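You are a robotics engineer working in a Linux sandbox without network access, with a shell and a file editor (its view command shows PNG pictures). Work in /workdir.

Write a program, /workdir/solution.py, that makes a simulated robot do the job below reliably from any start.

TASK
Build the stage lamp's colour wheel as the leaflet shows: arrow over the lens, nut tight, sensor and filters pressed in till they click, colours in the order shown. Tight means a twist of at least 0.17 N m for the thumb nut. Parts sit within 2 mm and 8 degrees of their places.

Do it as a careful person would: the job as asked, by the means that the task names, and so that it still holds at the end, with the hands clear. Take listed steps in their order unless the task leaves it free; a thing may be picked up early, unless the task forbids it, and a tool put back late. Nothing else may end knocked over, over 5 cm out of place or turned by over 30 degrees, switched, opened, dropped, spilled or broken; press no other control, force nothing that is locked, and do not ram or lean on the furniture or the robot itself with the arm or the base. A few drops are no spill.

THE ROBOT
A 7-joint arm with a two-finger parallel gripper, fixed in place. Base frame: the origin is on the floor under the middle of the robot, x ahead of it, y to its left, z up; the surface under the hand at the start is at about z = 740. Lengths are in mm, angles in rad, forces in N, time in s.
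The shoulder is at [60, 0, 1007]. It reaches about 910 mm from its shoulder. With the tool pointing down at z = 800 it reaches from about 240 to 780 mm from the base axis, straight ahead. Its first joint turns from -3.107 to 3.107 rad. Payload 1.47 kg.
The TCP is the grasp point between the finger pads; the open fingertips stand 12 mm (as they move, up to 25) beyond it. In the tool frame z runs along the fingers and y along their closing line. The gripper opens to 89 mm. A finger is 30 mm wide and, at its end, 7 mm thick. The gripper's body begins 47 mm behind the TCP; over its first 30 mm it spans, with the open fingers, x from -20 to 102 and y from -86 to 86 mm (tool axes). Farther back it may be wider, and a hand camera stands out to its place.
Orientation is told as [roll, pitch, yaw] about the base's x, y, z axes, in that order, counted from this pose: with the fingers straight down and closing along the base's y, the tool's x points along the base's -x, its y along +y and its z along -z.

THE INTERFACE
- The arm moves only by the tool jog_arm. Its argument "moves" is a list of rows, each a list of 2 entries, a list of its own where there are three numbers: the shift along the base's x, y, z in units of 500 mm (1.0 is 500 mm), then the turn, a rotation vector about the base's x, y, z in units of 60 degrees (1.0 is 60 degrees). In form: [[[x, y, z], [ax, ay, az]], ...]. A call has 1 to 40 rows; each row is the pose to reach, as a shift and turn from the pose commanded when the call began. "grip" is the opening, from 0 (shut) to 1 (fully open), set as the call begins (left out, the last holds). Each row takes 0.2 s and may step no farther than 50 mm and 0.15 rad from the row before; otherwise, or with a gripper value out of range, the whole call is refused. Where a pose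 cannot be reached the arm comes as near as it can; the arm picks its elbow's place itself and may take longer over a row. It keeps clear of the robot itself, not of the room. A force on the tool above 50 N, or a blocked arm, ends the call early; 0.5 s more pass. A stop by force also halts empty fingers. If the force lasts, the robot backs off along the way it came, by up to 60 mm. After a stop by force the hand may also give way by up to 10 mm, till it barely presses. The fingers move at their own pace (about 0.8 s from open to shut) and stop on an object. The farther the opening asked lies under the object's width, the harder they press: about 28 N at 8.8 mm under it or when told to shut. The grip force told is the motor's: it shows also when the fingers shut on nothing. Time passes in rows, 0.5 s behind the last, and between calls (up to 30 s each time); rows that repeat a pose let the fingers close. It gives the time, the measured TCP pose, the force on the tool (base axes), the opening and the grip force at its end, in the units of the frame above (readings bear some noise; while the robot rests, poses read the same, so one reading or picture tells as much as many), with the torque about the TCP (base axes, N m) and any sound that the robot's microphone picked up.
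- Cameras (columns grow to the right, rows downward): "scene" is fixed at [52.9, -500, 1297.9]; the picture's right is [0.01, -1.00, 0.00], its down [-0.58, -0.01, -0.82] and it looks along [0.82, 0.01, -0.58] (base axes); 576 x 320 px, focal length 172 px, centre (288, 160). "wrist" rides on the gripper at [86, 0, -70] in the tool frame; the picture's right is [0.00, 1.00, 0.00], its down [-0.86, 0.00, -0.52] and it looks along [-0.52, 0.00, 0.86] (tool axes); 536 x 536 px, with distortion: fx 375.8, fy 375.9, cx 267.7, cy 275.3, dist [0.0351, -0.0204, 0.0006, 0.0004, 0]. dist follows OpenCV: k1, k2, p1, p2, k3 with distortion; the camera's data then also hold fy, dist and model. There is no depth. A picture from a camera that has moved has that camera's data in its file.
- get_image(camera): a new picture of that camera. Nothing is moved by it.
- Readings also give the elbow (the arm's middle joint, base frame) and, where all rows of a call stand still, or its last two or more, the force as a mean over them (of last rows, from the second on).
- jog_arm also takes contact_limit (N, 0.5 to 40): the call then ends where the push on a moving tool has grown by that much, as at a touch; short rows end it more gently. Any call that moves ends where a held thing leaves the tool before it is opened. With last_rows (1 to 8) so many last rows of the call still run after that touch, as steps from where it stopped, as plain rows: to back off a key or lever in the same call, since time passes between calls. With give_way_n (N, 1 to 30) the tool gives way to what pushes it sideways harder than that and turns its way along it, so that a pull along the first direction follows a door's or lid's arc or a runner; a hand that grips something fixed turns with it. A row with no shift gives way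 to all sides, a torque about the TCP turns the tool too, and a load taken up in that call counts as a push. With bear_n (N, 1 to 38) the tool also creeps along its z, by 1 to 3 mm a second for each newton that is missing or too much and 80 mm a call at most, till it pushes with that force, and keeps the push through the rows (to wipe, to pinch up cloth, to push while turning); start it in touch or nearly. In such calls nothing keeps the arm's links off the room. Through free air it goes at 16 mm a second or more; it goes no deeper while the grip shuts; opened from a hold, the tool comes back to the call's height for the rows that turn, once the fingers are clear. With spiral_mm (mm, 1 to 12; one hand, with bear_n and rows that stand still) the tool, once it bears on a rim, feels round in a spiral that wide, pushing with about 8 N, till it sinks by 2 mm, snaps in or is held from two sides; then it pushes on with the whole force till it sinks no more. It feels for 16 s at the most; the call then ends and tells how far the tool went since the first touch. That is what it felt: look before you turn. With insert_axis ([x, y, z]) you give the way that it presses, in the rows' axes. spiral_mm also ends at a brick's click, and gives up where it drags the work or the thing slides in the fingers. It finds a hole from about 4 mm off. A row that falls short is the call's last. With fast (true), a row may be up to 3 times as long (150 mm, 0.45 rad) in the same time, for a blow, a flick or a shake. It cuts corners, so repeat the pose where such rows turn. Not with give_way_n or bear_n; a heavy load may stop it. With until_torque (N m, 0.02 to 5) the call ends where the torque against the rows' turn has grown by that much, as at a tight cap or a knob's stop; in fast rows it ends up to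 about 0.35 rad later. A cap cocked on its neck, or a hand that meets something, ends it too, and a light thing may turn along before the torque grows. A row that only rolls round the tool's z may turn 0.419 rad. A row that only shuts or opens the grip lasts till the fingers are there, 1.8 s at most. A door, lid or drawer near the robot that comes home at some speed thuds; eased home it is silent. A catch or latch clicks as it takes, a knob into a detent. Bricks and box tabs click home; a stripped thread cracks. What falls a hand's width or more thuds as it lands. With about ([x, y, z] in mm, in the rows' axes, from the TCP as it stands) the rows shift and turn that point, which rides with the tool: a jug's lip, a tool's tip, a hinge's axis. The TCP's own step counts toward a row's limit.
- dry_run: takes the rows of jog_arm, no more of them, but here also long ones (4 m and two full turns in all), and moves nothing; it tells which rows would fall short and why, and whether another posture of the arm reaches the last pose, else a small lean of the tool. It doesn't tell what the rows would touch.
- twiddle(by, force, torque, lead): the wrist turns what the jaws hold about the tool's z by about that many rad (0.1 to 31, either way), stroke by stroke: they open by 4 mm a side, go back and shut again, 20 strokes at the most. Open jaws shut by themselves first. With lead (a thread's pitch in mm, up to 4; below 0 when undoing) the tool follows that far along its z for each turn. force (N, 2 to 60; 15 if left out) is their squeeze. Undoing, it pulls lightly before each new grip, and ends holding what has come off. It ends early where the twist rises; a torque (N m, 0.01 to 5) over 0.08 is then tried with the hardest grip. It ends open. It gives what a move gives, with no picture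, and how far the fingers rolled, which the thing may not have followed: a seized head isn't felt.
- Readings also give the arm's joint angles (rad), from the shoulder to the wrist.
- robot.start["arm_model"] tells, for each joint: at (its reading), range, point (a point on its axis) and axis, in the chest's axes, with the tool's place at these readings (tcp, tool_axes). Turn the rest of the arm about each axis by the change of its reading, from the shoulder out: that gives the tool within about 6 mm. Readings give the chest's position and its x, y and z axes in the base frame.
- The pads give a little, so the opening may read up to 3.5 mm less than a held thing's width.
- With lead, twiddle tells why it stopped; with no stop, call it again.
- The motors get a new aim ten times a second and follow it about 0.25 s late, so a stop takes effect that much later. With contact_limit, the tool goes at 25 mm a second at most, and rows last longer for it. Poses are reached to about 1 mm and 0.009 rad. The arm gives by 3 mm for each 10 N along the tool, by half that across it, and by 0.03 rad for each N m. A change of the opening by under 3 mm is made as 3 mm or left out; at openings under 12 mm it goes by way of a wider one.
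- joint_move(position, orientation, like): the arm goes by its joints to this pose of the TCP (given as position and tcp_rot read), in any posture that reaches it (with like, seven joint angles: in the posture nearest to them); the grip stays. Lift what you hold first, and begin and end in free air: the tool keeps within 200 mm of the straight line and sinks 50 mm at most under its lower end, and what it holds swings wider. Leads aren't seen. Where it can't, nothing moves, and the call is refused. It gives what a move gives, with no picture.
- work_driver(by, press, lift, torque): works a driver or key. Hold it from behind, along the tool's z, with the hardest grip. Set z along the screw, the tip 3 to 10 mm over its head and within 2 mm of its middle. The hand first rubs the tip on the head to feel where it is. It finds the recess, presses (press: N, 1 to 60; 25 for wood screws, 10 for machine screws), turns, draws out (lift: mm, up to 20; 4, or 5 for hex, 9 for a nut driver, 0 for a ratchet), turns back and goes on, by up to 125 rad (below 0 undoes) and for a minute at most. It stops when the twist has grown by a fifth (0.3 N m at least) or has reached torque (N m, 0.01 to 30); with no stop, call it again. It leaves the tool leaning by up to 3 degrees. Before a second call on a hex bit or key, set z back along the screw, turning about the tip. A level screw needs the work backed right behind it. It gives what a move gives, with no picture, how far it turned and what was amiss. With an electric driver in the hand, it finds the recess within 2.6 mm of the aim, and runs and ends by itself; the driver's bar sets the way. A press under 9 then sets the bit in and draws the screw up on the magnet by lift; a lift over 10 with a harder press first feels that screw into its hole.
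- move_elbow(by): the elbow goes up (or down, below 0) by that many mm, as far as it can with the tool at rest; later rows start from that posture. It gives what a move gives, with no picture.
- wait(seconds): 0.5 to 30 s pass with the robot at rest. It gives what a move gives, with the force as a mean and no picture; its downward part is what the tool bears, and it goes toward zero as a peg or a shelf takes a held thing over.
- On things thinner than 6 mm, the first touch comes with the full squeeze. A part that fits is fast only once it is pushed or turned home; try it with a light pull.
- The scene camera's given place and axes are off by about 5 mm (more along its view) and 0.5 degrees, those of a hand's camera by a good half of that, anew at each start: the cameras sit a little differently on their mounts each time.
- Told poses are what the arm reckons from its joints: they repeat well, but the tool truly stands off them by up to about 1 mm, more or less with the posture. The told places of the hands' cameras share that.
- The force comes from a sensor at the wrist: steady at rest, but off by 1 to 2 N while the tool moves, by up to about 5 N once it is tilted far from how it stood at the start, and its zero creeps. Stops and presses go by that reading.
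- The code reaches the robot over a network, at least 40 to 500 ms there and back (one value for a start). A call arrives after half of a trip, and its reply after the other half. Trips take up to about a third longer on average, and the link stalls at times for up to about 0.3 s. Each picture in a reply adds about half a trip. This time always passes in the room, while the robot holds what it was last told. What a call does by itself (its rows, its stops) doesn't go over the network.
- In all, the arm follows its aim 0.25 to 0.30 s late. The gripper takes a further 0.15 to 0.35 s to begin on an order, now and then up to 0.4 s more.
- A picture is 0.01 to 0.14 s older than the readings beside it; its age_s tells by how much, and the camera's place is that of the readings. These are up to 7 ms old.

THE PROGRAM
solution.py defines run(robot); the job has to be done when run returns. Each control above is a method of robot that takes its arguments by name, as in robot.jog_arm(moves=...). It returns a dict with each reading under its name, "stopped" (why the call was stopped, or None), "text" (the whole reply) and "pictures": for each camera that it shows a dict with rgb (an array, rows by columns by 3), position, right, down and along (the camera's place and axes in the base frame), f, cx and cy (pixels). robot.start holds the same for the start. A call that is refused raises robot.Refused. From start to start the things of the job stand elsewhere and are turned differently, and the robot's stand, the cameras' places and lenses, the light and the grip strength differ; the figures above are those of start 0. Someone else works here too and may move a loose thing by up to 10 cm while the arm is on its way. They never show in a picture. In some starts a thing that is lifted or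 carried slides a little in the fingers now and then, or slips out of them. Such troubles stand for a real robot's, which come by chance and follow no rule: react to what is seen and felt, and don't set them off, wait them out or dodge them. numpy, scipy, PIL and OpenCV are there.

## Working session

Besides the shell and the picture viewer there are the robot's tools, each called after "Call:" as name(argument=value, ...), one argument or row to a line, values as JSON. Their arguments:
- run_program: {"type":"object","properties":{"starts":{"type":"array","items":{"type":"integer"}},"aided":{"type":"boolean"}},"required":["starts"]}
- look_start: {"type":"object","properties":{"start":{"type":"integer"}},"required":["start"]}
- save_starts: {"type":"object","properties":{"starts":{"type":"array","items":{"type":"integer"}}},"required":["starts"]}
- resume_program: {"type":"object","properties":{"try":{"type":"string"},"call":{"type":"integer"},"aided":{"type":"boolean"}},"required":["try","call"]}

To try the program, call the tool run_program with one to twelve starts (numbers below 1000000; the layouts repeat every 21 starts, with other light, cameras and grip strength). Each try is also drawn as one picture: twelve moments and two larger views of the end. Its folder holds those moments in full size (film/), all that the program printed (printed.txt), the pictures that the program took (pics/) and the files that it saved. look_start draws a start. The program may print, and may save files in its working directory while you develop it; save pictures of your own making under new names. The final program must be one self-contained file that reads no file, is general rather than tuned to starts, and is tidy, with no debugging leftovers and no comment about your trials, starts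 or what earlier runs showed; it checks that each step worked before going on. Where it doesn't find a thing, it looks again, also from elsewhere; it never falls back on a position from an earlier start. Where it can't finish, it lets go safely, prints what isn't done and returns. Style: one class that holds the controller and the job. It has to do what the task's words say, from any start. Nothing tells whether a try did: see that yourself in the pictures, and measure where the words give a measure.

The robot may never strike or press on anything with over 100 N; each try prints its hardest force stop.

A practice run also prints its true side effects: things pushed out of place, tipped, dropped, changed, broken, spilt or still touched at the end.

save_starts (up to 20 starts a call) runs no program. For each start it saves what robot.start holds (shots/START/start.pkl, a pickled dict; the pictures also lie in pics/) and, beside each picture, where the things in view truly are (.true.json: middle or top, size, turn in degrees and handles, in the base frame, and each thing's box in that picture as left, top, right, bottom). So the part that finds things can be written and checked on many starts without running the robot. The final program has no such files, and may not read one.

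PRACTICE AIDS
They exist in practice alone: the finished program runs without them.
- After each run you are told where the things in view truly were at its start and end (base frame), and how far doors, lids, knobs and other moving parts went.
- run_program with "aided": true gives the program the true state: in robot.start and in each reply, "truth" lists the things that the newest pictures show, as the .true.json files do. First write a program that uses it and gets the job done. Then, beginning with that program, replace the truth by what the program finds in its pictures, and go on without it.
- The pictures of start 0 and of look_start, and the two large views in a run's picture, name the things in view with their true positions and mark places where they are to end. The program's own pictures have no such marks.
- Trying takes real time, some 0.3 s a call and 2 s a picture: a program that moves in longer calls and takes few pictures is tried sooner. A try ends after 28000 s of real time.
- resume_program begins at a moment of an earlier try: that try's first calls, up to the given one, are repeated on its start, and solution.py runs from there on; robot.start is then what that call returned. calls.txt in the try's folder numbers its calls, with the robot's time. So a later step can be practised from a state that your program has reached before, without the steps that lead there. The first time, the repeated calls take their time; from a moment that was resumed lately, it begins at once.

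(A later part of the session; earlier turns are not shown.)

View /workdir/tmp/a.png

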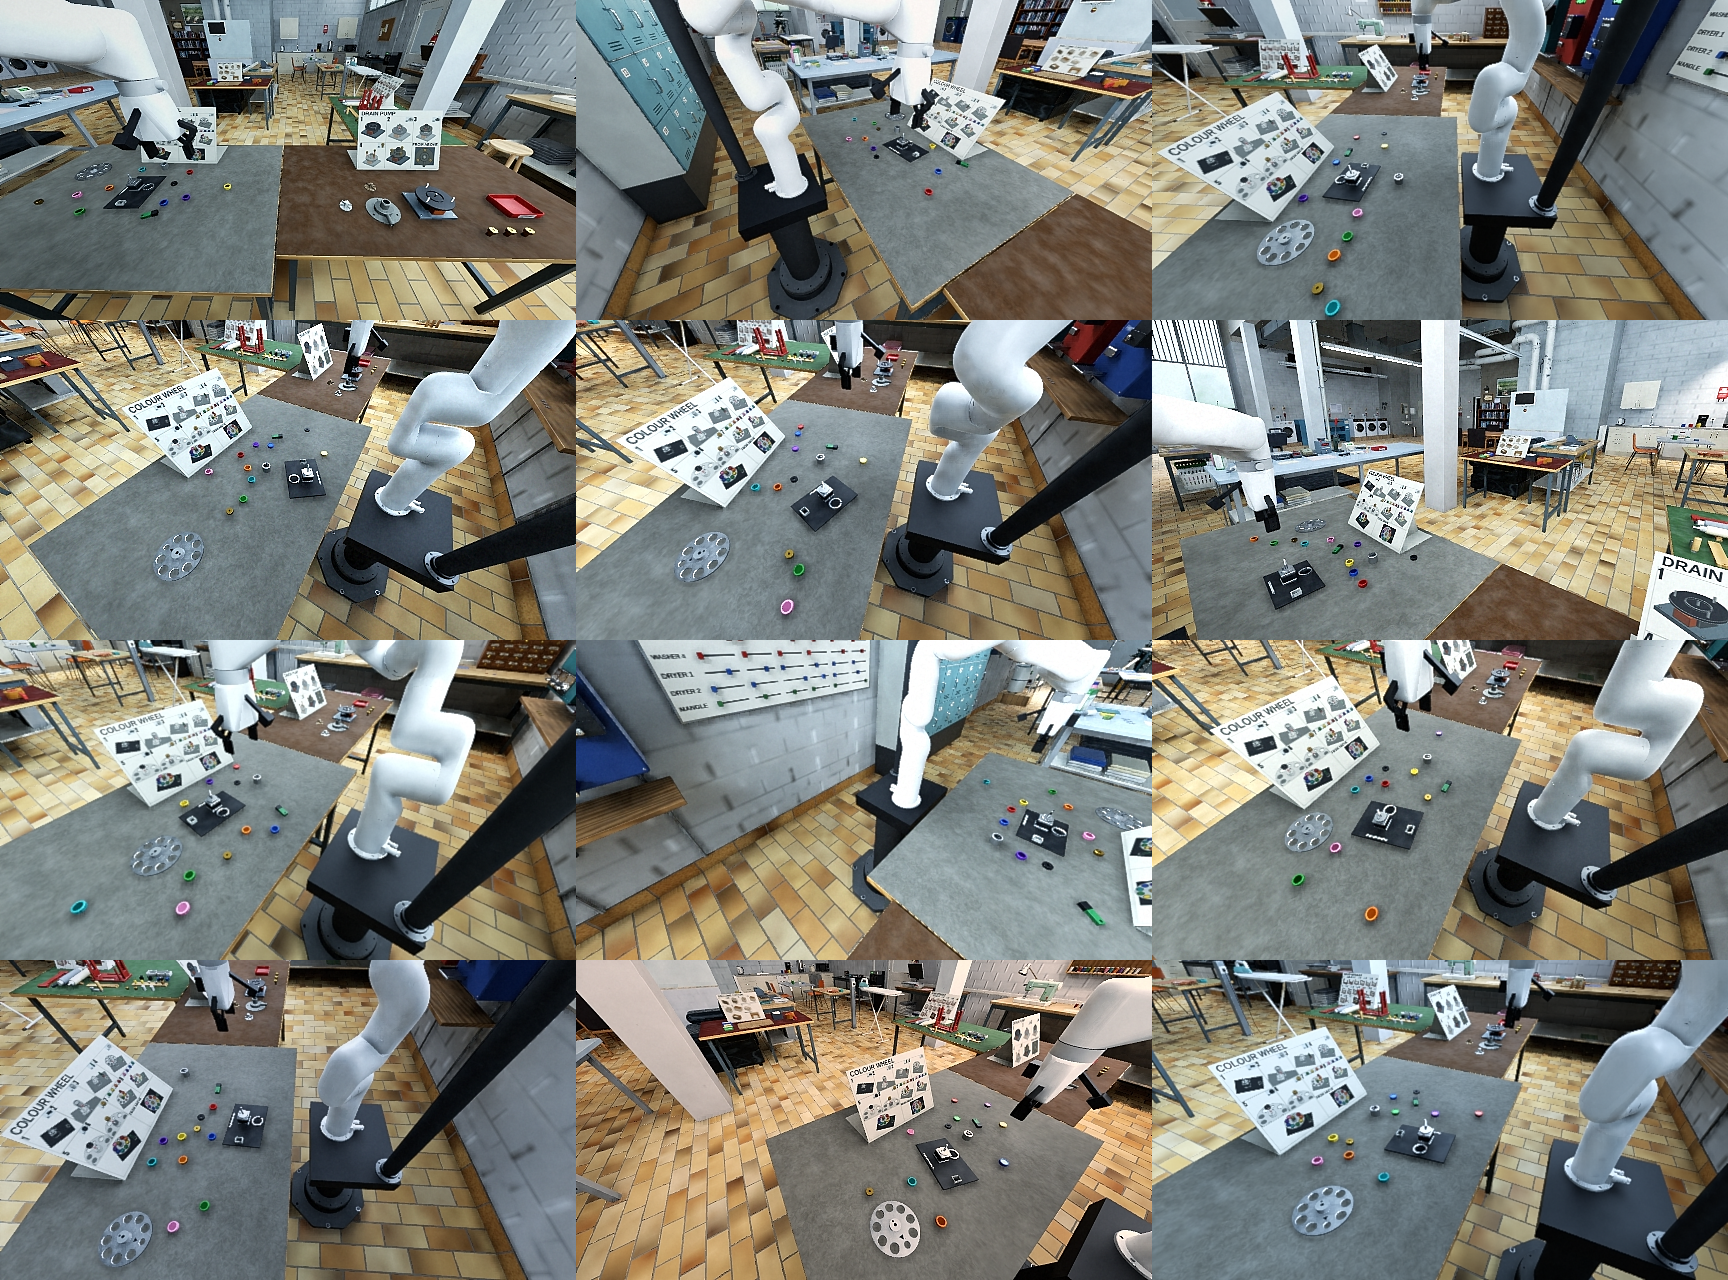

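View /workdir/tmp/b.png

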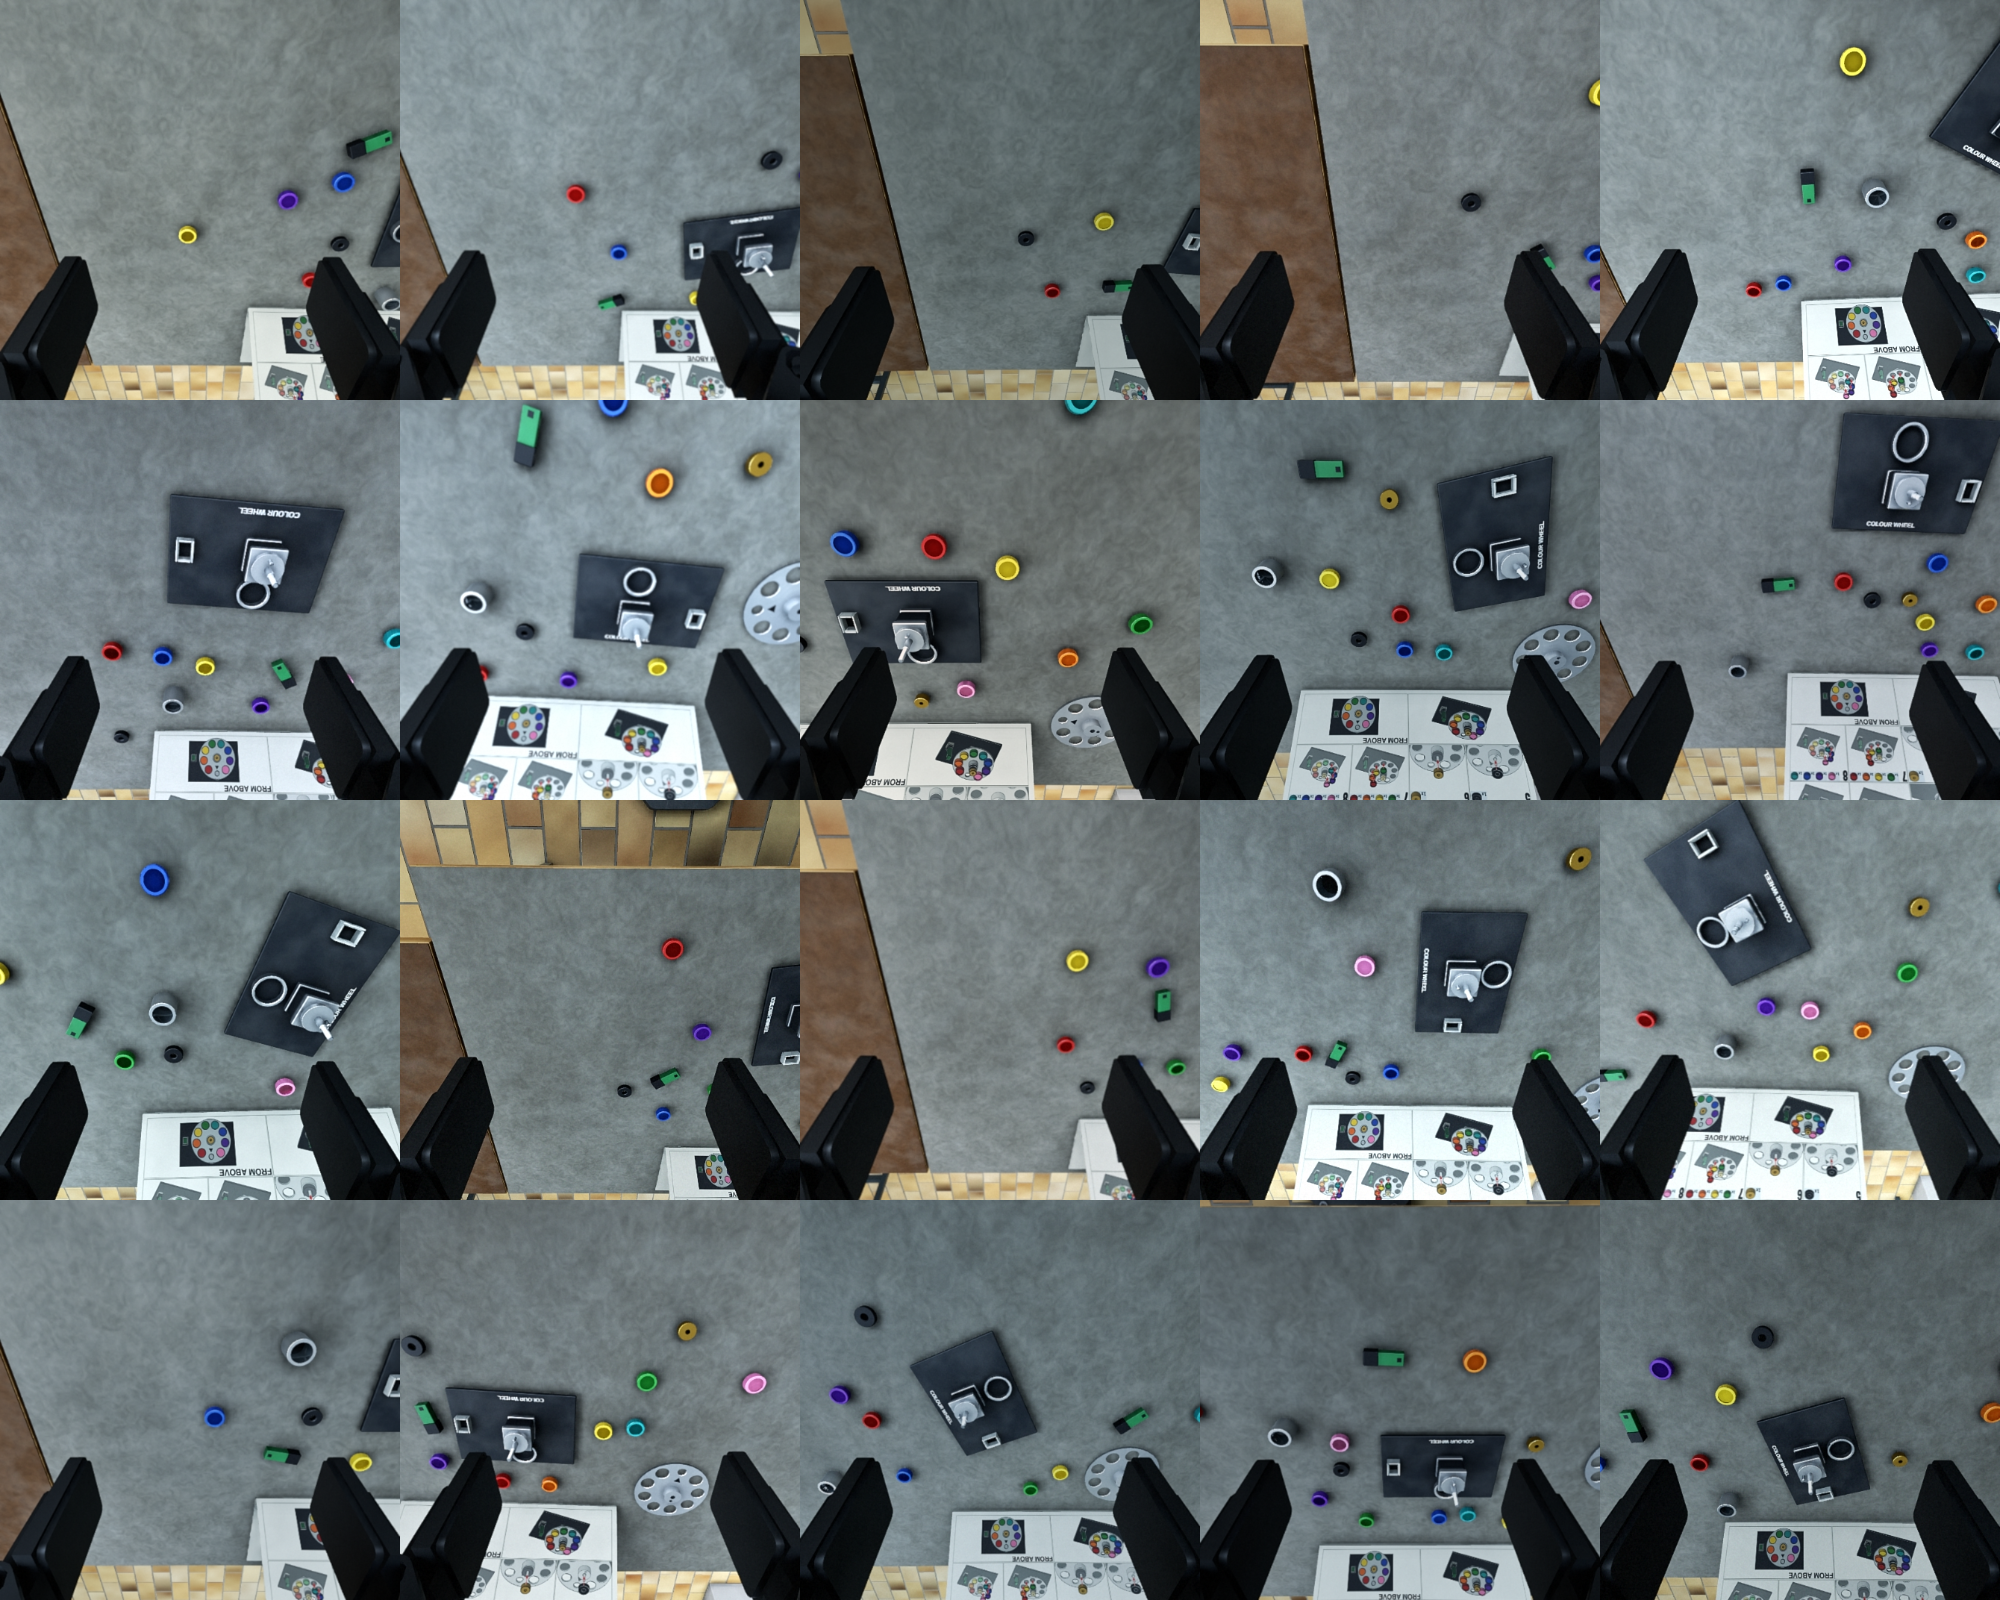

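```bash
cd /workdir; mkdir -p dev; cat > dev/base.py <<'EOF'
import numpy as np, cv2, pickle
from scipy.spatial.transform import Rotation as Rot
R0=np.diag([-1.,1.,-1.])
def rz(a): return Rot.from_euler('z',a).as_matrix()
def ry(a): return Rot.from_euler('y',a).as_matrix()
def rx(a): return Rot.from_euler('x',a).as_matrix()
def down(yaw=0,pitch=0): return rz(yaw)@ry(pitch)@R0
class Arm:
    def __init__(s,robot):
        s.r=robot; s.take(robot.start); s.p=s.mp.copy(); s.R=s.mR.copy(); s.n=0
    def take(s,o):
        s.o=o; s.mp=np.array(o['position'],float); s.mR=Rot.from_euler('xyz',o['tcp_rot']).as_matrix()@R0
    def go(s,p=None,R=None,step=45,astep=0.14,hold=0,**kw):
        p=s.p if p is None else np.array(p,float); R=s.R if R is None else R
        d=p-s.p; rv=Rot.from_matrix(R@s.R.T).as_rotvec()
        n=max(1,int(np.ceil(max(np.linalg.norm(d)/step,np.linalg.norm(rv)/astep))))
        if n+hold>40:
            s.go(s.p+d/2,Rot.from_rotvec(rv/2).as_matrix()@s.R,step,astep,0,**kw)
            return s.go(p,R,step,astep,hold,**kw)
        rows=[[list(d*k/n/500),list(rv*k/n/np.radians(60))] for k in list(range(1,n+1))+[n]*hold]
        o=s.r.jog_arm(moves=rows,**kw); s.take(o)
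        if o['stopped']: s.p=s.mp.copy(); s.R=s.mR.copy()
        else: s.p=p.copy(); s.R=R.copy()
        return o
    def snap(s,name):
        o=s.r.get_image(camera='wrist'); pic=o['pictures']['wrist']
        pickle.dump(dict(pic=pic,pos=s.mp,R=s.mR,truth=o.get('truth')),open(f'{name}.pkl','wb'))
        cv2.imwrite(f'{name}.png',pic['rgb'][...,::-1]); return pic
EOF
python3 - <<'EOF'
import pickle,numpy as np
d=pickle.load(open('/workdir/shots/0/start.pkl','rb'));w=d['pictures']['wrist']
for u,v in[(335,413),(410,413),(410,450)]:
    r=w['along']+w['right']*(u-w['cx'])/w['f']+w['down']*(v-w['cy'])/w['f']
    print(w['position']+r*(740-w['position'][2])/r[2])
EOF
cat dev/base.py > solution.py; cat >> solution.py <<'EOF'
def run(robot):
    a=Arm(robot)
    print(robot.start.get('truth'))
    o=a.go([500,150,1080],down(0,-0.5),hold=2); print(o['text'], o.keys(), o['pictures'].keys())
    a.snap('leaf0')
    o=a.go([680,150,1000],down(0,-0.5),hold=2); print(o['text'])
    a.snap('leaf1')
    for i,(y,z) in enumerate([(60,960),(240,960),(240,880),(60,880)]):
        o=a.go([730,y,z],down(0,-0.5),hold=2,contact_limit=5) ; print(o['text'])
        a.snap(f'leaf{i+2}')
EOF
```

```text
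[823.26380835 -84.64102291 740.        ]
[823.25530953  30.80545479 740.        ]
[915.72185549  48.86902739 740.        ]
```

Call:
run_program(
  starts=[0],
  aided=true,
)

```text
start 0: the program ran to its end; ended at 37 s after 12 calls; force stops 0; side effects: none; picture: runs/003_start0/film.png
truly, at the start (base frame, mm): motor plate middle [600.0, 182.0, 786.0], turned -179.0 degrees; lens barrel middle [772.0, 163.0, 755.0], turned 72.0 degrees; wheel disc middle [740.0, 519.0, 749.0], turned -4.0 degrees; clamp collar middle [650.0, 48.0, 744.0], turned 165.0 degrees; wheel sensor middle [473.0, 42.0, 747.0], turned 113.0 degrees; thumb nut middle [528.0, 543.0, 747.0], turned -38.0 degrees; red filter middle [732.0, 13.0, 747.0], turned 169.0 degrees; orange filter middle [612.0, 321.0, 747.0], turned -62.0 degrees; yellow filter middle [629.0, -212.0, 747.0], turned -154.0 degrees; green filter middle [481.0, 323.0, 747.0], turned -147.0 degrees; blue filter middle [530.0, 21.0, 747.0], turned 33.0 degrees; purple filter middle [561.0, -56.0, 747.0], turned -173.0 degrees; pink filter middle [568.0, 424.0, 747.0], turned 7.0 degrees
truly, at the end (base frame, mm): motor plate middle [600.0, 182.0, 786.0], turned -179.0 degrees; lens barrel middle [772.0, 163.0, 755.0], turned 72.0 degrees; wheel disc middle [740.0, 519.0, 749.0], turned -4.0 degrees; wheel sensor middle [473.0, 42.0, 747.0], turned 113.0 degrees; thumb nut middle [528.0, 543.0, 747.0], turned -38.0 degrees; red filter middle [732.0, 13.0, 747.0], turned 169.0 degrees; orange filter middle [612.0, 321.0, 747.0], turned -62.0 degrees; yellow filter middle [629.0, -212.0, 747.0], turned -154.0 degrees; green filter middle [481.0, 323.0, 747.0], turned -147.0 degrees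; blue filter middle [530.0, 21.0, 747.0], turned 33.0 degrees; purple filter middle [561.0, -56.0, 747.0], turned -173.0 degrees; pink filter middle [568.0, 424.0, 747.0], turned 7.0 degrees; leaflet middle [914.0, 115.0, 873.0], turned -91.0 degrees
text', 'clock', 'position', 'tcp_rot', 'contact_force', 'mean force', 'moment', 'finger_gap', 'grasp_force', 'joint angles', 'elbow', "joints allow a turn about the tool's z of", 'chest position', 'chest axes', 'truth', 'pictures']) dict_keys([])
clock: 6.8
position: [680.1, 150.3, 1000.4]
tcp_rot: [0.0, -0.499, 0.0]
contact_force: [0.2, 0.7, 0.1]
mean force: [0.69, 0.62, -0.02]
moment: [-0.11, 0.03, -0.02]
finger_gap: 88.8
grasp_force: 0.0
joint angles: [-1.772, -1.213, 1.391, 1.738, 1.396, 1.223, 2.693]
elbow: [163.9, 255.0, 1118.0]
joints allow a turn about the tool's z of: [0.349, -6.283]
chest position: [0.1, 0.1, 1007.0]
chest axes: [[1.0, 0.0, 0.0], [0.0, 1.0, 0.0], [0.0, 0.0, 1.0]]
clock: 13.1
position: [730.3, 60.3, 960.5]
tcp_rot: [0.0, -0.499, 0.0]
contact_force: [0.1, 0.4, -0.1]
mean force: [0.12, 0.42, -0.05]
moment: [-0.06, 0.0, -0.02]
finger_gap: 88.8
grasp_force: 0.0
joint angles: [-2.03, -1.215, 1.515, 1.651, 1.489, 1.175, 2.534]
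elbow: [227.9, 222.0, 1111.9]
joints allow a turn about the tool's z of: [0.524, -5.585]
chest position: [0.1, 0.1, 1007.0]
chest axes: [[1.0, 0.0, 0.0], [0.0, 1.0, 0.0], [0.0, 0.0, 1.0]]
clock: 22.2
position: [729.5, 239.8, 959.8]
tcp_rot: [0.0, -0.499, 0.0]
contact_force: [0.1, 0.2, 0.4]
mean force: [0.13, 0.21, 0.37]
moment: [-0.03, 0.03, 0.01]
finger_gap: 88.8
grasp_force: 0.0
joint angles: [-1.894, -1.3, 1.511, 1.428, 1.414, 1.176, 2.925]
elbow: [199.0, 250.1, 1088.0]
joints allow a turn about the tool's z of: [0.0, -6.109]
chest position: [0.1, 0.1, 1007.0]
chest axes: [[1.0, 0.0, 0.0], [0.0, 1.0, 0.0], [0.0, 0.0, 1.0]]
clock: 27.3
position: [730.0, 239.8, 879.9]
tcp_rot: [0.0, -0.499, 0.0]
contact_force: [-0.3, 0.3, 0.1]
mean force: [-0.33, 0.27, 0.05]
moment: [-0.05, -0.04, -0.01]
finger_gap: 88.8
grasp_force: 0.1
joint angles: [-1.874, -1.403, 1.602, 1.494, 1.522, 1.068, 2.887]
elbow: [195.7, 260.0, 1054.1]
joints allow a turn about the tool's z of: [0.175, -5.934]
chest position: [0.1, 0.1, 1007.0]
chest axes: [[1.0, 0.0, 0.0], [0.0, 1.0, 0.0], [0.0, 0.0, 1.0]]
clock: 36.3
position: [730.0, 59.9, 880.1]
tcp_rot: [0.0, -0.499, 0.0]
contact_force: [0.0, 0.5, 0.1]
mean force: [-0.04, 0.49, 0.26]
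moment: [-0.08, 0.01, -0.03]
finger_gap: 88.8
grasp_force: 0.1
joint angles: [-2.023, -1.323, 1.614, 1.716, 1.635, 1.084, 2.471]
elbow: [232.2, 232.8, 1077.1]
joints allow a turn about the tool's z of: [0.524, -5.585]
chest position: [0.1, 0.1, 1007.0]
chest axes: [[1.0, 0.0, 0.0], [0.0, 1.0, 0.0], [0.0, 0.0, 1.0]]
```

```bash
cd /workdir; ls runs/003_start0 runs/003_start0/*/; cat runs/003_start0/calls.txt; head -c 3500 runs/003_start0/printed.txt | tail -c 1300; python3 -c "
import cv2,numpy as np,glob
ims=[cv2.imread(f)[::-1,::-1] for f in sorted(glob.glob('runs/003_start0/**/leaf*.png',recursive=True))]
cv2.imwrite('tmp/a.png',np.vstack([np.hstack(ims[r*3:r*3+3]) for r in range(2)]))
"
```

```text
runs/003_start0:
calls.txt
film
film.png
leaf0.pkl
leaf0.png
leaf1.pkl
leaf1.png
leaf2.pkl
leaf2.png
leaf3.pkl
leaf3.png
leaf4.pkl
leaf4.png
leaf5.pkl
leaf5.png
pics
printed.txt
solution.py

runs/003_start0/film/:
00_0s.png
01_7s.png
02_7s.png
03_13s.png
04_13s.png
05_22s.png
06_22s.png
07_27s.png
08_27s.png
09_36s.png
10_36s.png
11_37s.png

runs/003_start0/pics/:
000_scene.json
000_scene.png
000_wrist.json
000_wrist.png
002_wrist.json
002_wrist.png
005_wrist.json
005_wrist.png
008_wrist.json
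008_wrist.png
011_wrist.json
011_wrist.png
014_wrist.json
014_wrist.png
017_wrist.json
017_wrist.png
1 3.9 s jog_arm
2 4.3 s get_image
3 6.8 s jog_arm
4 7.2 s get_image
5 13.1 s jog_arm
6 13.5 s get_image
7 22.2 s jog_arm
8 22.6 s get_image
9 27.3 s jog_arm
10 27.6 s get_image
11 36.3 s jog_arm
12 36.7 s get_image
 position: [0.1, 0.1, 1007.0]
chest axes: [[1.0, 0.0, 0.0], [0.0, 1.0, 0.0], [0.0, 0.0, 1.0]] dict_keys(['stopped', 'text', 'clock', 'position', 'tcp_rot', 'contact_force', 'mean force', 'moment', 'finger_gap', 'grasp_force', 'joint angles', 'elbow', "joints allow a turn about the tool's z of", 'chest position', 'chest axes', 'truth', 'pictures']) dict_keys([])
clock: 6.8
position: [680.1, 150.3, 1000.4]
tcp_rot: [0.0, -0.499, 0.0]
contact_force: [0.2, 0.7, 0.1]
mean force: [0.69, 0.62, -0.02]
moment: [-0.11, 0.03, -0.02]
finger_gap: 88.8
grasp_force: 0.0
joint angles: [-1.772, -1.213, 1.391, 1.738, 1.396, 1.223, 2.693]
elbow: [163.9, 255.0, 1118.0]
joints allow a turn about the tool's z of: [0.349, -6.283]
chest position: [0.1, 0.1, 1007.0]
chest axes: [[1.0, 0.0, 0.0], [0.0, 1.0, 0.0], [0.0, 0.0, 1.0]]
clock: 13.1
position: [730.3, 60.3, 960.5]
tcp_rot: [0.0, -0.499, 0.0]
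contact_force: [0.1, 0.4, -0.1]
mean force: [0.12, 0.42, -0.05]
moment: [-0.06, 0.0, -0.02]
finger_gap: 88.8
grasp_force: 0.0
joint angles: [-2.03, -1.215, 1.515, 1.651, 1.489, 1.175, 2.534]
elbow: [227.9, 222.0, 1111.9]
joints allow a turn about the tool's z of: [0.524, -5.585]
chest position: [0.1, 0.1, 1007.0]
chest axes: [[1.0, 0.0, 0.0], [0.0, 1.0, 0.0], [0.0, 0.0, 1.0]]
clock: 22.2
position: [729.5, 239.
```

View /workdir/tmp/a.png

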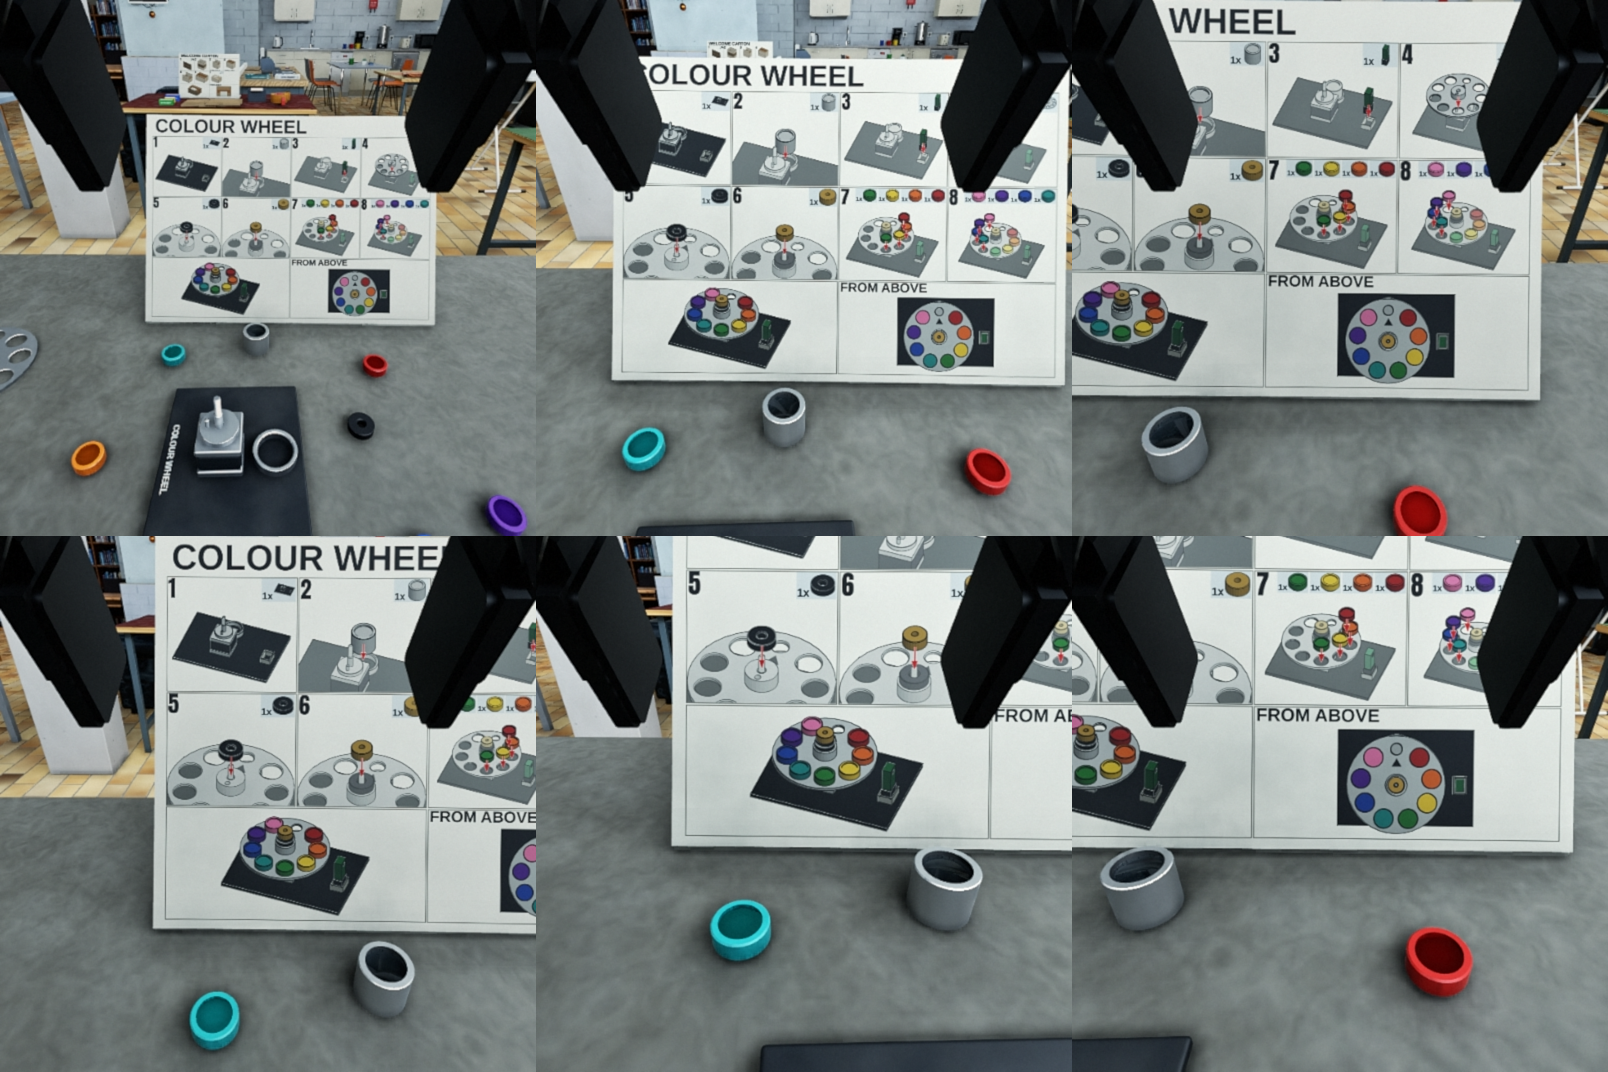

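```bash
cd /workdir; grep -o "{'name': 'leaflet'[^}]*}" runs/003_start0/printed.txt | head -2; python3 - <<'EOF'
import pickle
d=pickle.load(open('/workdir/runs/003_start0/leaf1.pkl','rb'))
for t in (d['truth']['things'] if isinstance(d['truth'],dict) else d['truth']): print(t)
EOF
cat dev/base.py > solution.py; cat >> solution.py <<'EOF'
CAMP=np.array([86,0,-70.]); CAMA=np.array([-0.5167,0,0.8561])
def look(a,target,dist,R,name):
    p=np.array(target)-R@CAMA*dist-R@CAMP
    o=a.go(p,R,hold=2); print(name,p.round(),o['position'],o['stopped'],o['joint angles'],o["joints allow a turn about the tool's z of"])
    a.snap(name)
def run(robot):
    a=Arm(robot)
    a.go([600,100,1050],down(0,-0.45))
    n=np.array([np.sin(0.55),0,np.cos(0.55)]); b=np.array([823,115,740.])
    for i,(y,h) in enumerate([(160,225),(65,225),(-30,225),(-30,135),(65,135),(160,135),(260,135),(200,60),(10,60)]):
        look(a,b+n*h+[0,y-115,0],175,down(0,-0.45),f'leaf{i}')
    a.go([600,100,1000],down(0,0))
    for nm,t in [('plate',[620,182,780]),('sock',[520,182,750]),('sensor',[473,42,747]),('collar',[650,48,747]),('barrel',[772,163,760]),('nut',[528,543,747]),('disc',[690,490,750]),('filter',[612,321,747])]:
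        a.go([a.p[0],a.p[1],950])
        look(a,t,300,down(0,0),nm+'0')
        look(a,t,200 if nm in('plate','disc') else 150,down(0,0),nm+'1')
        a.go([a.p[0],a.p[1],950])
EOF
```

```text
{'name': 'motor plate', 'centre': [600.0, 182.0, 786.0], 'size': [197.0, 140.0, 92.0], 'yaw': -179.0, 'tilt': 0, 'foot_top_z': [740.0, 832.0]}
{'name': 'lens barrel', 'centre': [772.0, 163.0, 755.0], 'size': [34.0, 34.0, 30.0], 'yaw': 72.0, 'tilt': 0, 'foot_top_z': [740.0, 770.0]}
{'name': 'wheel disc', 'centre': [740.0, 519.0, 749.0], 'size': [142.0, 142.0, 18.0], 'yaw': -4.0, 'tilt': 0, 'foot_top_z': [740.0, 758.0]}
{'name': 'wheel sensor', 'centre': [473.0, 42.0, 747.0], 'size': [14.0, 20.0, 54.0], 'yaw': 113.0, 'tilt': 92, 'foot_top_z': [739.0, 755.0]}
{'name': 'thumb nut', 'centre': [528.0, 543.0, 747.0], 'size': [24.0, 24.0, 15.0], 'yaw': -38.0, 'tilt': 0, 'foot_top_z': [740.0, 755.0]}
{'name': 'red filter', 'centre': [732.0, 13.0, 747.0], 'size': [29.0, 29.0, 14.0], 'yaw': 169.0, 'tilt': 0, 'foot_top_z': [740.0, 754.0]}
{'name': 'orange filter', 'centre': [612.0, 321.0, 747.0], 'size': [29.0, 29.0, 14.0], 'yaw': -62.0, 'tilt': 0, 'foot_top_z': [740.0, 754.0]}
{'name': 'yellow filter', 'centre': [629.0, -212.0, 747.0], 'size': [29.0, 29.0, 14.0], 'yaw': -154.0, 'tilt': 0, 'foot_top_z': [740.0, 754.0]}
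{'name': 'green filter', 'centre': [481.0, 323.0, 747.0], 'size': [29.0, 29.0, 14.0], 'yaw': -147.0, 'tilt': 0, 'foot_top_z': [740.0, 754.0]}
{'name': 'teal filter', 'centre': [750.0, 270.0, 747.0], 'size': [29.0, 29.0, 14.0], 'yaw': -68.0, 'tilt': 0, 'foot_top_z': [740.0, 754.0]}
{'name': 'blue filter', 'centre': [530.0, 21.0, 747.0], 'size': [29.0, 29.0, 14.0], 'yaw': 33.0, 'tilt': 0, 'foot_top_z': [740.0, 754.0]}
{'name': 'purple filter', 'centre': [561.0, -56.0, 747.0], 'size': [29.0, 29.0, 14.0], 'yaw': -173.0, 'tilt': 0, 'foot_top_z': [740.0, 754.0]}
{'name': 'pink filter', 'centre': [568.0, 424.0, 747.0], 'size': [29.0, 29.0, 14.0], 'yaw': 7.0, 'tilt': 0, 'foot_top_z': [740.0, 754.0]}
{'name': 'leaflet', 'centre': [914.0, 115.0, 873.0], 'size': [420.0, 193.0, 265.0], 'yaw': -91.0, 'tilt': 0, 'foot_top_z': [740.0, 1005.0]}
```

Call:
run_program(
  starts=[0],
  aided=true,
)

```text
start 0: the program ran to its end; ended at 90 s after 68 calls; force stops 0; side effects: none; picture: runs/004_start0/film.png
truly, at the start (base frame, mm): motor plate middle [600.0, 182.0, 786.0], turned -179.0 degrees; lens barrel middle [772.0, 163.0, 755.0], turned 72.0 degrees; wheel disc middle [740.0, 519.0, 749.0], turned -4.0 degrees; clamp collar middle [650.0, 48.0, 744.0], turned 165.0 degrees; wheel sensor middle [473.0, 42.0, 747.0], turned 113.0 degrees; thumb nut middle [528.0, 543.0, 747.0], turned -38.0 degrees; red filter middle [732.0, 13.0, 747.0], turned 169.0 degrees; orange filter middle [612.0, 321.0, 747.0], turned -62.0 degrees; yellow filter middle [629.0, -212.0, 747.0], turned -154.0 degrees; green filter middle [481.0, 323.0, 747.0], turned -147.0 degrees; blue filter middle [530.0, 21.0, 747.0], turned 33.0 degrees; purple filter middle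 [561.0, -56.0, 747.0], turned -173.0 degrees; pink filter middle [568.0, 424.0, 747.0], turned 7.0 degrees
truly, at the end (base frame, mm): motor plate middle [600.0, 182.0, 786.0], turned -179.0 degrees; lens barrel middle [772.0, 163.0, 755.0], turned 72.0 degrees; wheel disc middle [740.0, 519.0, 749.0], turned -4.0 degrees; clamp collar middle [650.0, 48.0, 744.0], turned 165.0 degrees; wheel sensor middle [473.0, 42.0, 747.0], turned 113.0 degrees; thumb nut middle [528.0, 543.0, 747.0], turned -38.0 degrees; red filter middle [732.0, 13.0, 747.0], turned 169.0 degrees; orange filter middle [612.0, 321.0, 747.0], turned -62.0 degrees; yellow filter middle [629.0, -212.0, 747.0], turned -154.0 degrees; green filter middle [481.0, 323.0, 747.0], turned -147.0 degrees; teal filter middle [750.0, 270.0, 747.0], turned -68.0 degrees; blue filter middle [530.0, 21.0, 747.0], turned 33.0 degrees; purple filter middle [561.0, -56.0, 747.0], turned -173.0 degrees; pink filter middle [568.0, 424.0, 747.0], turned 7.0 degrees; leaflet middle [914.0, 115.0, 873.0], turned -91.0 degrees
86, 1.36, 1.443, 1.182, 2.477] [0.524, -5.585]
leaf4 [855.  65. 925.] [783.3, 51.1, 936.6] None [-2.272, -1.208, 1.669, 1.354, 1.407, 1.159, 2.635] [0.349, -5.76]
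leaf5 [855. 160. 925.] [783.4, 146.6, 935.8] None [-2.182, -1.244, 1.662, 1.265, 1.368, 1.157, 2.826] [0.175, -6.283]
leaf6 [855. 260. 925.] [783.5, 246.2, 936.6] None [-2.171, -1.293, 1.66, 1.049, 1.319, 1.187, 3.063] [0.0, -6.283]
leaf7 [816. 200. 861.] [744.2, 185.8, 872.4] None [-1.986, -1.318, 1.688, 1.478, 1.452, 1.054, 2.805] [0.175, -5.934]
leaf8 [816.  10. 861.] [744.4, -4.1, 872.4] None [-2.21, -1.239, 1.709, 1.62, 1.541, 1.075, 2.407] [0.524, -5.411]
plate0 [551. 182. 967.] [479.2, 168.2, 978.3] None [-1.428, -1.133, 1.223, 1.99, 1.025, 1.679, 2.754] [0.349, -6.283]
plate1 [603. 182. 881.] [531.5, 167.9, 892.5] None [-1.592, -1.192, 1.456, 1.941, 1.173, 1.534, 2.733] [0.349, -6.283]
sock0 [451. 182. 937.] [379.7, 167.4, 948.1] None [-1.105, -1.312, 1.086, 2.337, 1.04, 1.717, 2.733] [0.349, 0.0]
sock1 [528. 182. 808.] [456.7, 168.2, 819.9] None [-1.347, -1.347, 1.489, 2.257, 1.342, 1.489, 2.676] [0.349, -6.283]
sensor0 [404.  42. 934.] [332.3, 28.5, 944.7] None [-1.178, -1.325, 0.909, 2.606, 0.874, 1.662, 2.377] [1.047, 0.0]
sensor1 [481.  42. 805.] [409.6, 28.6, 816.9] None [-1.415, -1.23, 1.436, 2.545, 1.267, 1.363, 2.334] [0.698, -6.109]
collar0 [581.  48. 934.] [509.8, 34.4, 945.3] None [-1.689, -1.077, 1.307, 2.061, 1.014, 1.548, 2.471] [0.698, -6.109]
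collar1 [658.  48. 805.] [586.7, 34.6, 816.7] None [-1.965, -1.192, 1.674, 1.894, 1.237, 1.36, 2.48] [0.524, -6.109]
barrel0 [703. 163. 947.] [631.4, 149.1, 957.7] None [-2.0, -1.082, 1.564, 1.438, 1.086, 1.639, 2.826] [0.175, -6.283]
barrel1 [780. 163. 818.] [709.0, 149.3, 829.8] None [-2.279, -1.295, 1.782, 1.154, 1.232, 1.496, 2.892] [0.175, -6.109]
nut0 [459. 543. 934.] [566.9, 316.6, 954.0] None [-1.812, -1.477, 1.148, 1.382, 1.55, 2.002, 3.065] [0.0, -6.109]
nut1 [536. 543. 805.] [575.7, 317.7, 937.0] None [-1.845, -1.529, 1.129, 1.368, 1.618, 2.014, 3.061] [0.0, -6.109]
disc0 [621. 490. 937.] [659.0, 265.1, 935.2] None [-2.15, -1.457, 1.19, 1.052, 1.66, 1.958, 3.058] [0.0, -6.109]
disc1 [673. 490. 851.] [663.9, 266.8, 925.2] None [-2.155, -1.443, 1.246, 1.033, 1.625, 1.916, 3.056] [0.0, -6.109]
filter0 [543. 321. 934.] [532.8, 98.5, 915.0] None [-1.815, -1.597, 1.155, 1.955, 1.431, 1.963, 2.464] [0.524, -5.585]
filter1 [620. 321. 805.] [610.8, 98.0, 786.6] None [-1.96, -1.71, 1.398, 1.756, 1.676, 1.765, 2.564] [0.349, -5.585]
```

```bash
cd /workdir; python3 -c "
import cv2,numpy as np,glob
ims=[cv2.imread(f)[::-1,::-1] for f in sorted(glob.glob('runs/004_start0/leaf*.png'))]
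cv2.imwrite('tmp/a.png',np.vstack([np.hstack(ims[r*3:r*3+3]) for r in range(3)]))
ims=[cv2.imread(f'runs/004_start0/{f}.png')[::-1,::-1] for f in 'plate0 plate1 sock0 sock1 sensor1 collar1'.split()]
cv2.imwrite('tmp/b.png',np.vstack([np.hstack(ims[r*3:r*3+3]) for r in range(2)]))
"; head -5 runs/004_start0/printed.txt
```

```text
leaf0 [ 902.  160. 1002.] [830.7, 145.6, 1013.1] None [-2.585, -1.227, 1.641, 0.614, 1.344, 1.363, 3.068] [0.0, -6.109]
leaf1 [ 902.   65. 1002.] [830.1, 50.5, 1013.2] None [-2.585, -1.19, 1.649, 0.836, 1.363, 1.337, 2.845] [0.175, -5.934]
leaf2 [ 902.  -30. 1002.] [830.3, -44.3, 1012.9] None [-2.723, -1.173, 1.682, 0.841, 1.386, 1.346, 2.705] [0.349, -5.76]
leaf3 [855. -30. 925.] [783.1, -43.9, 936.1] None [-2.421, -1.187, 1.686, 1.36, 1.443, 1.182, 2.477] [0.524, -5.585]
leaf4 [855.  65. 925.] [783.3, 51.1, 936.6] None [-2.272, -1.208, 1.669, 1.354, 1.407, 1.159, 2.635] [0.349, -5.76]
```

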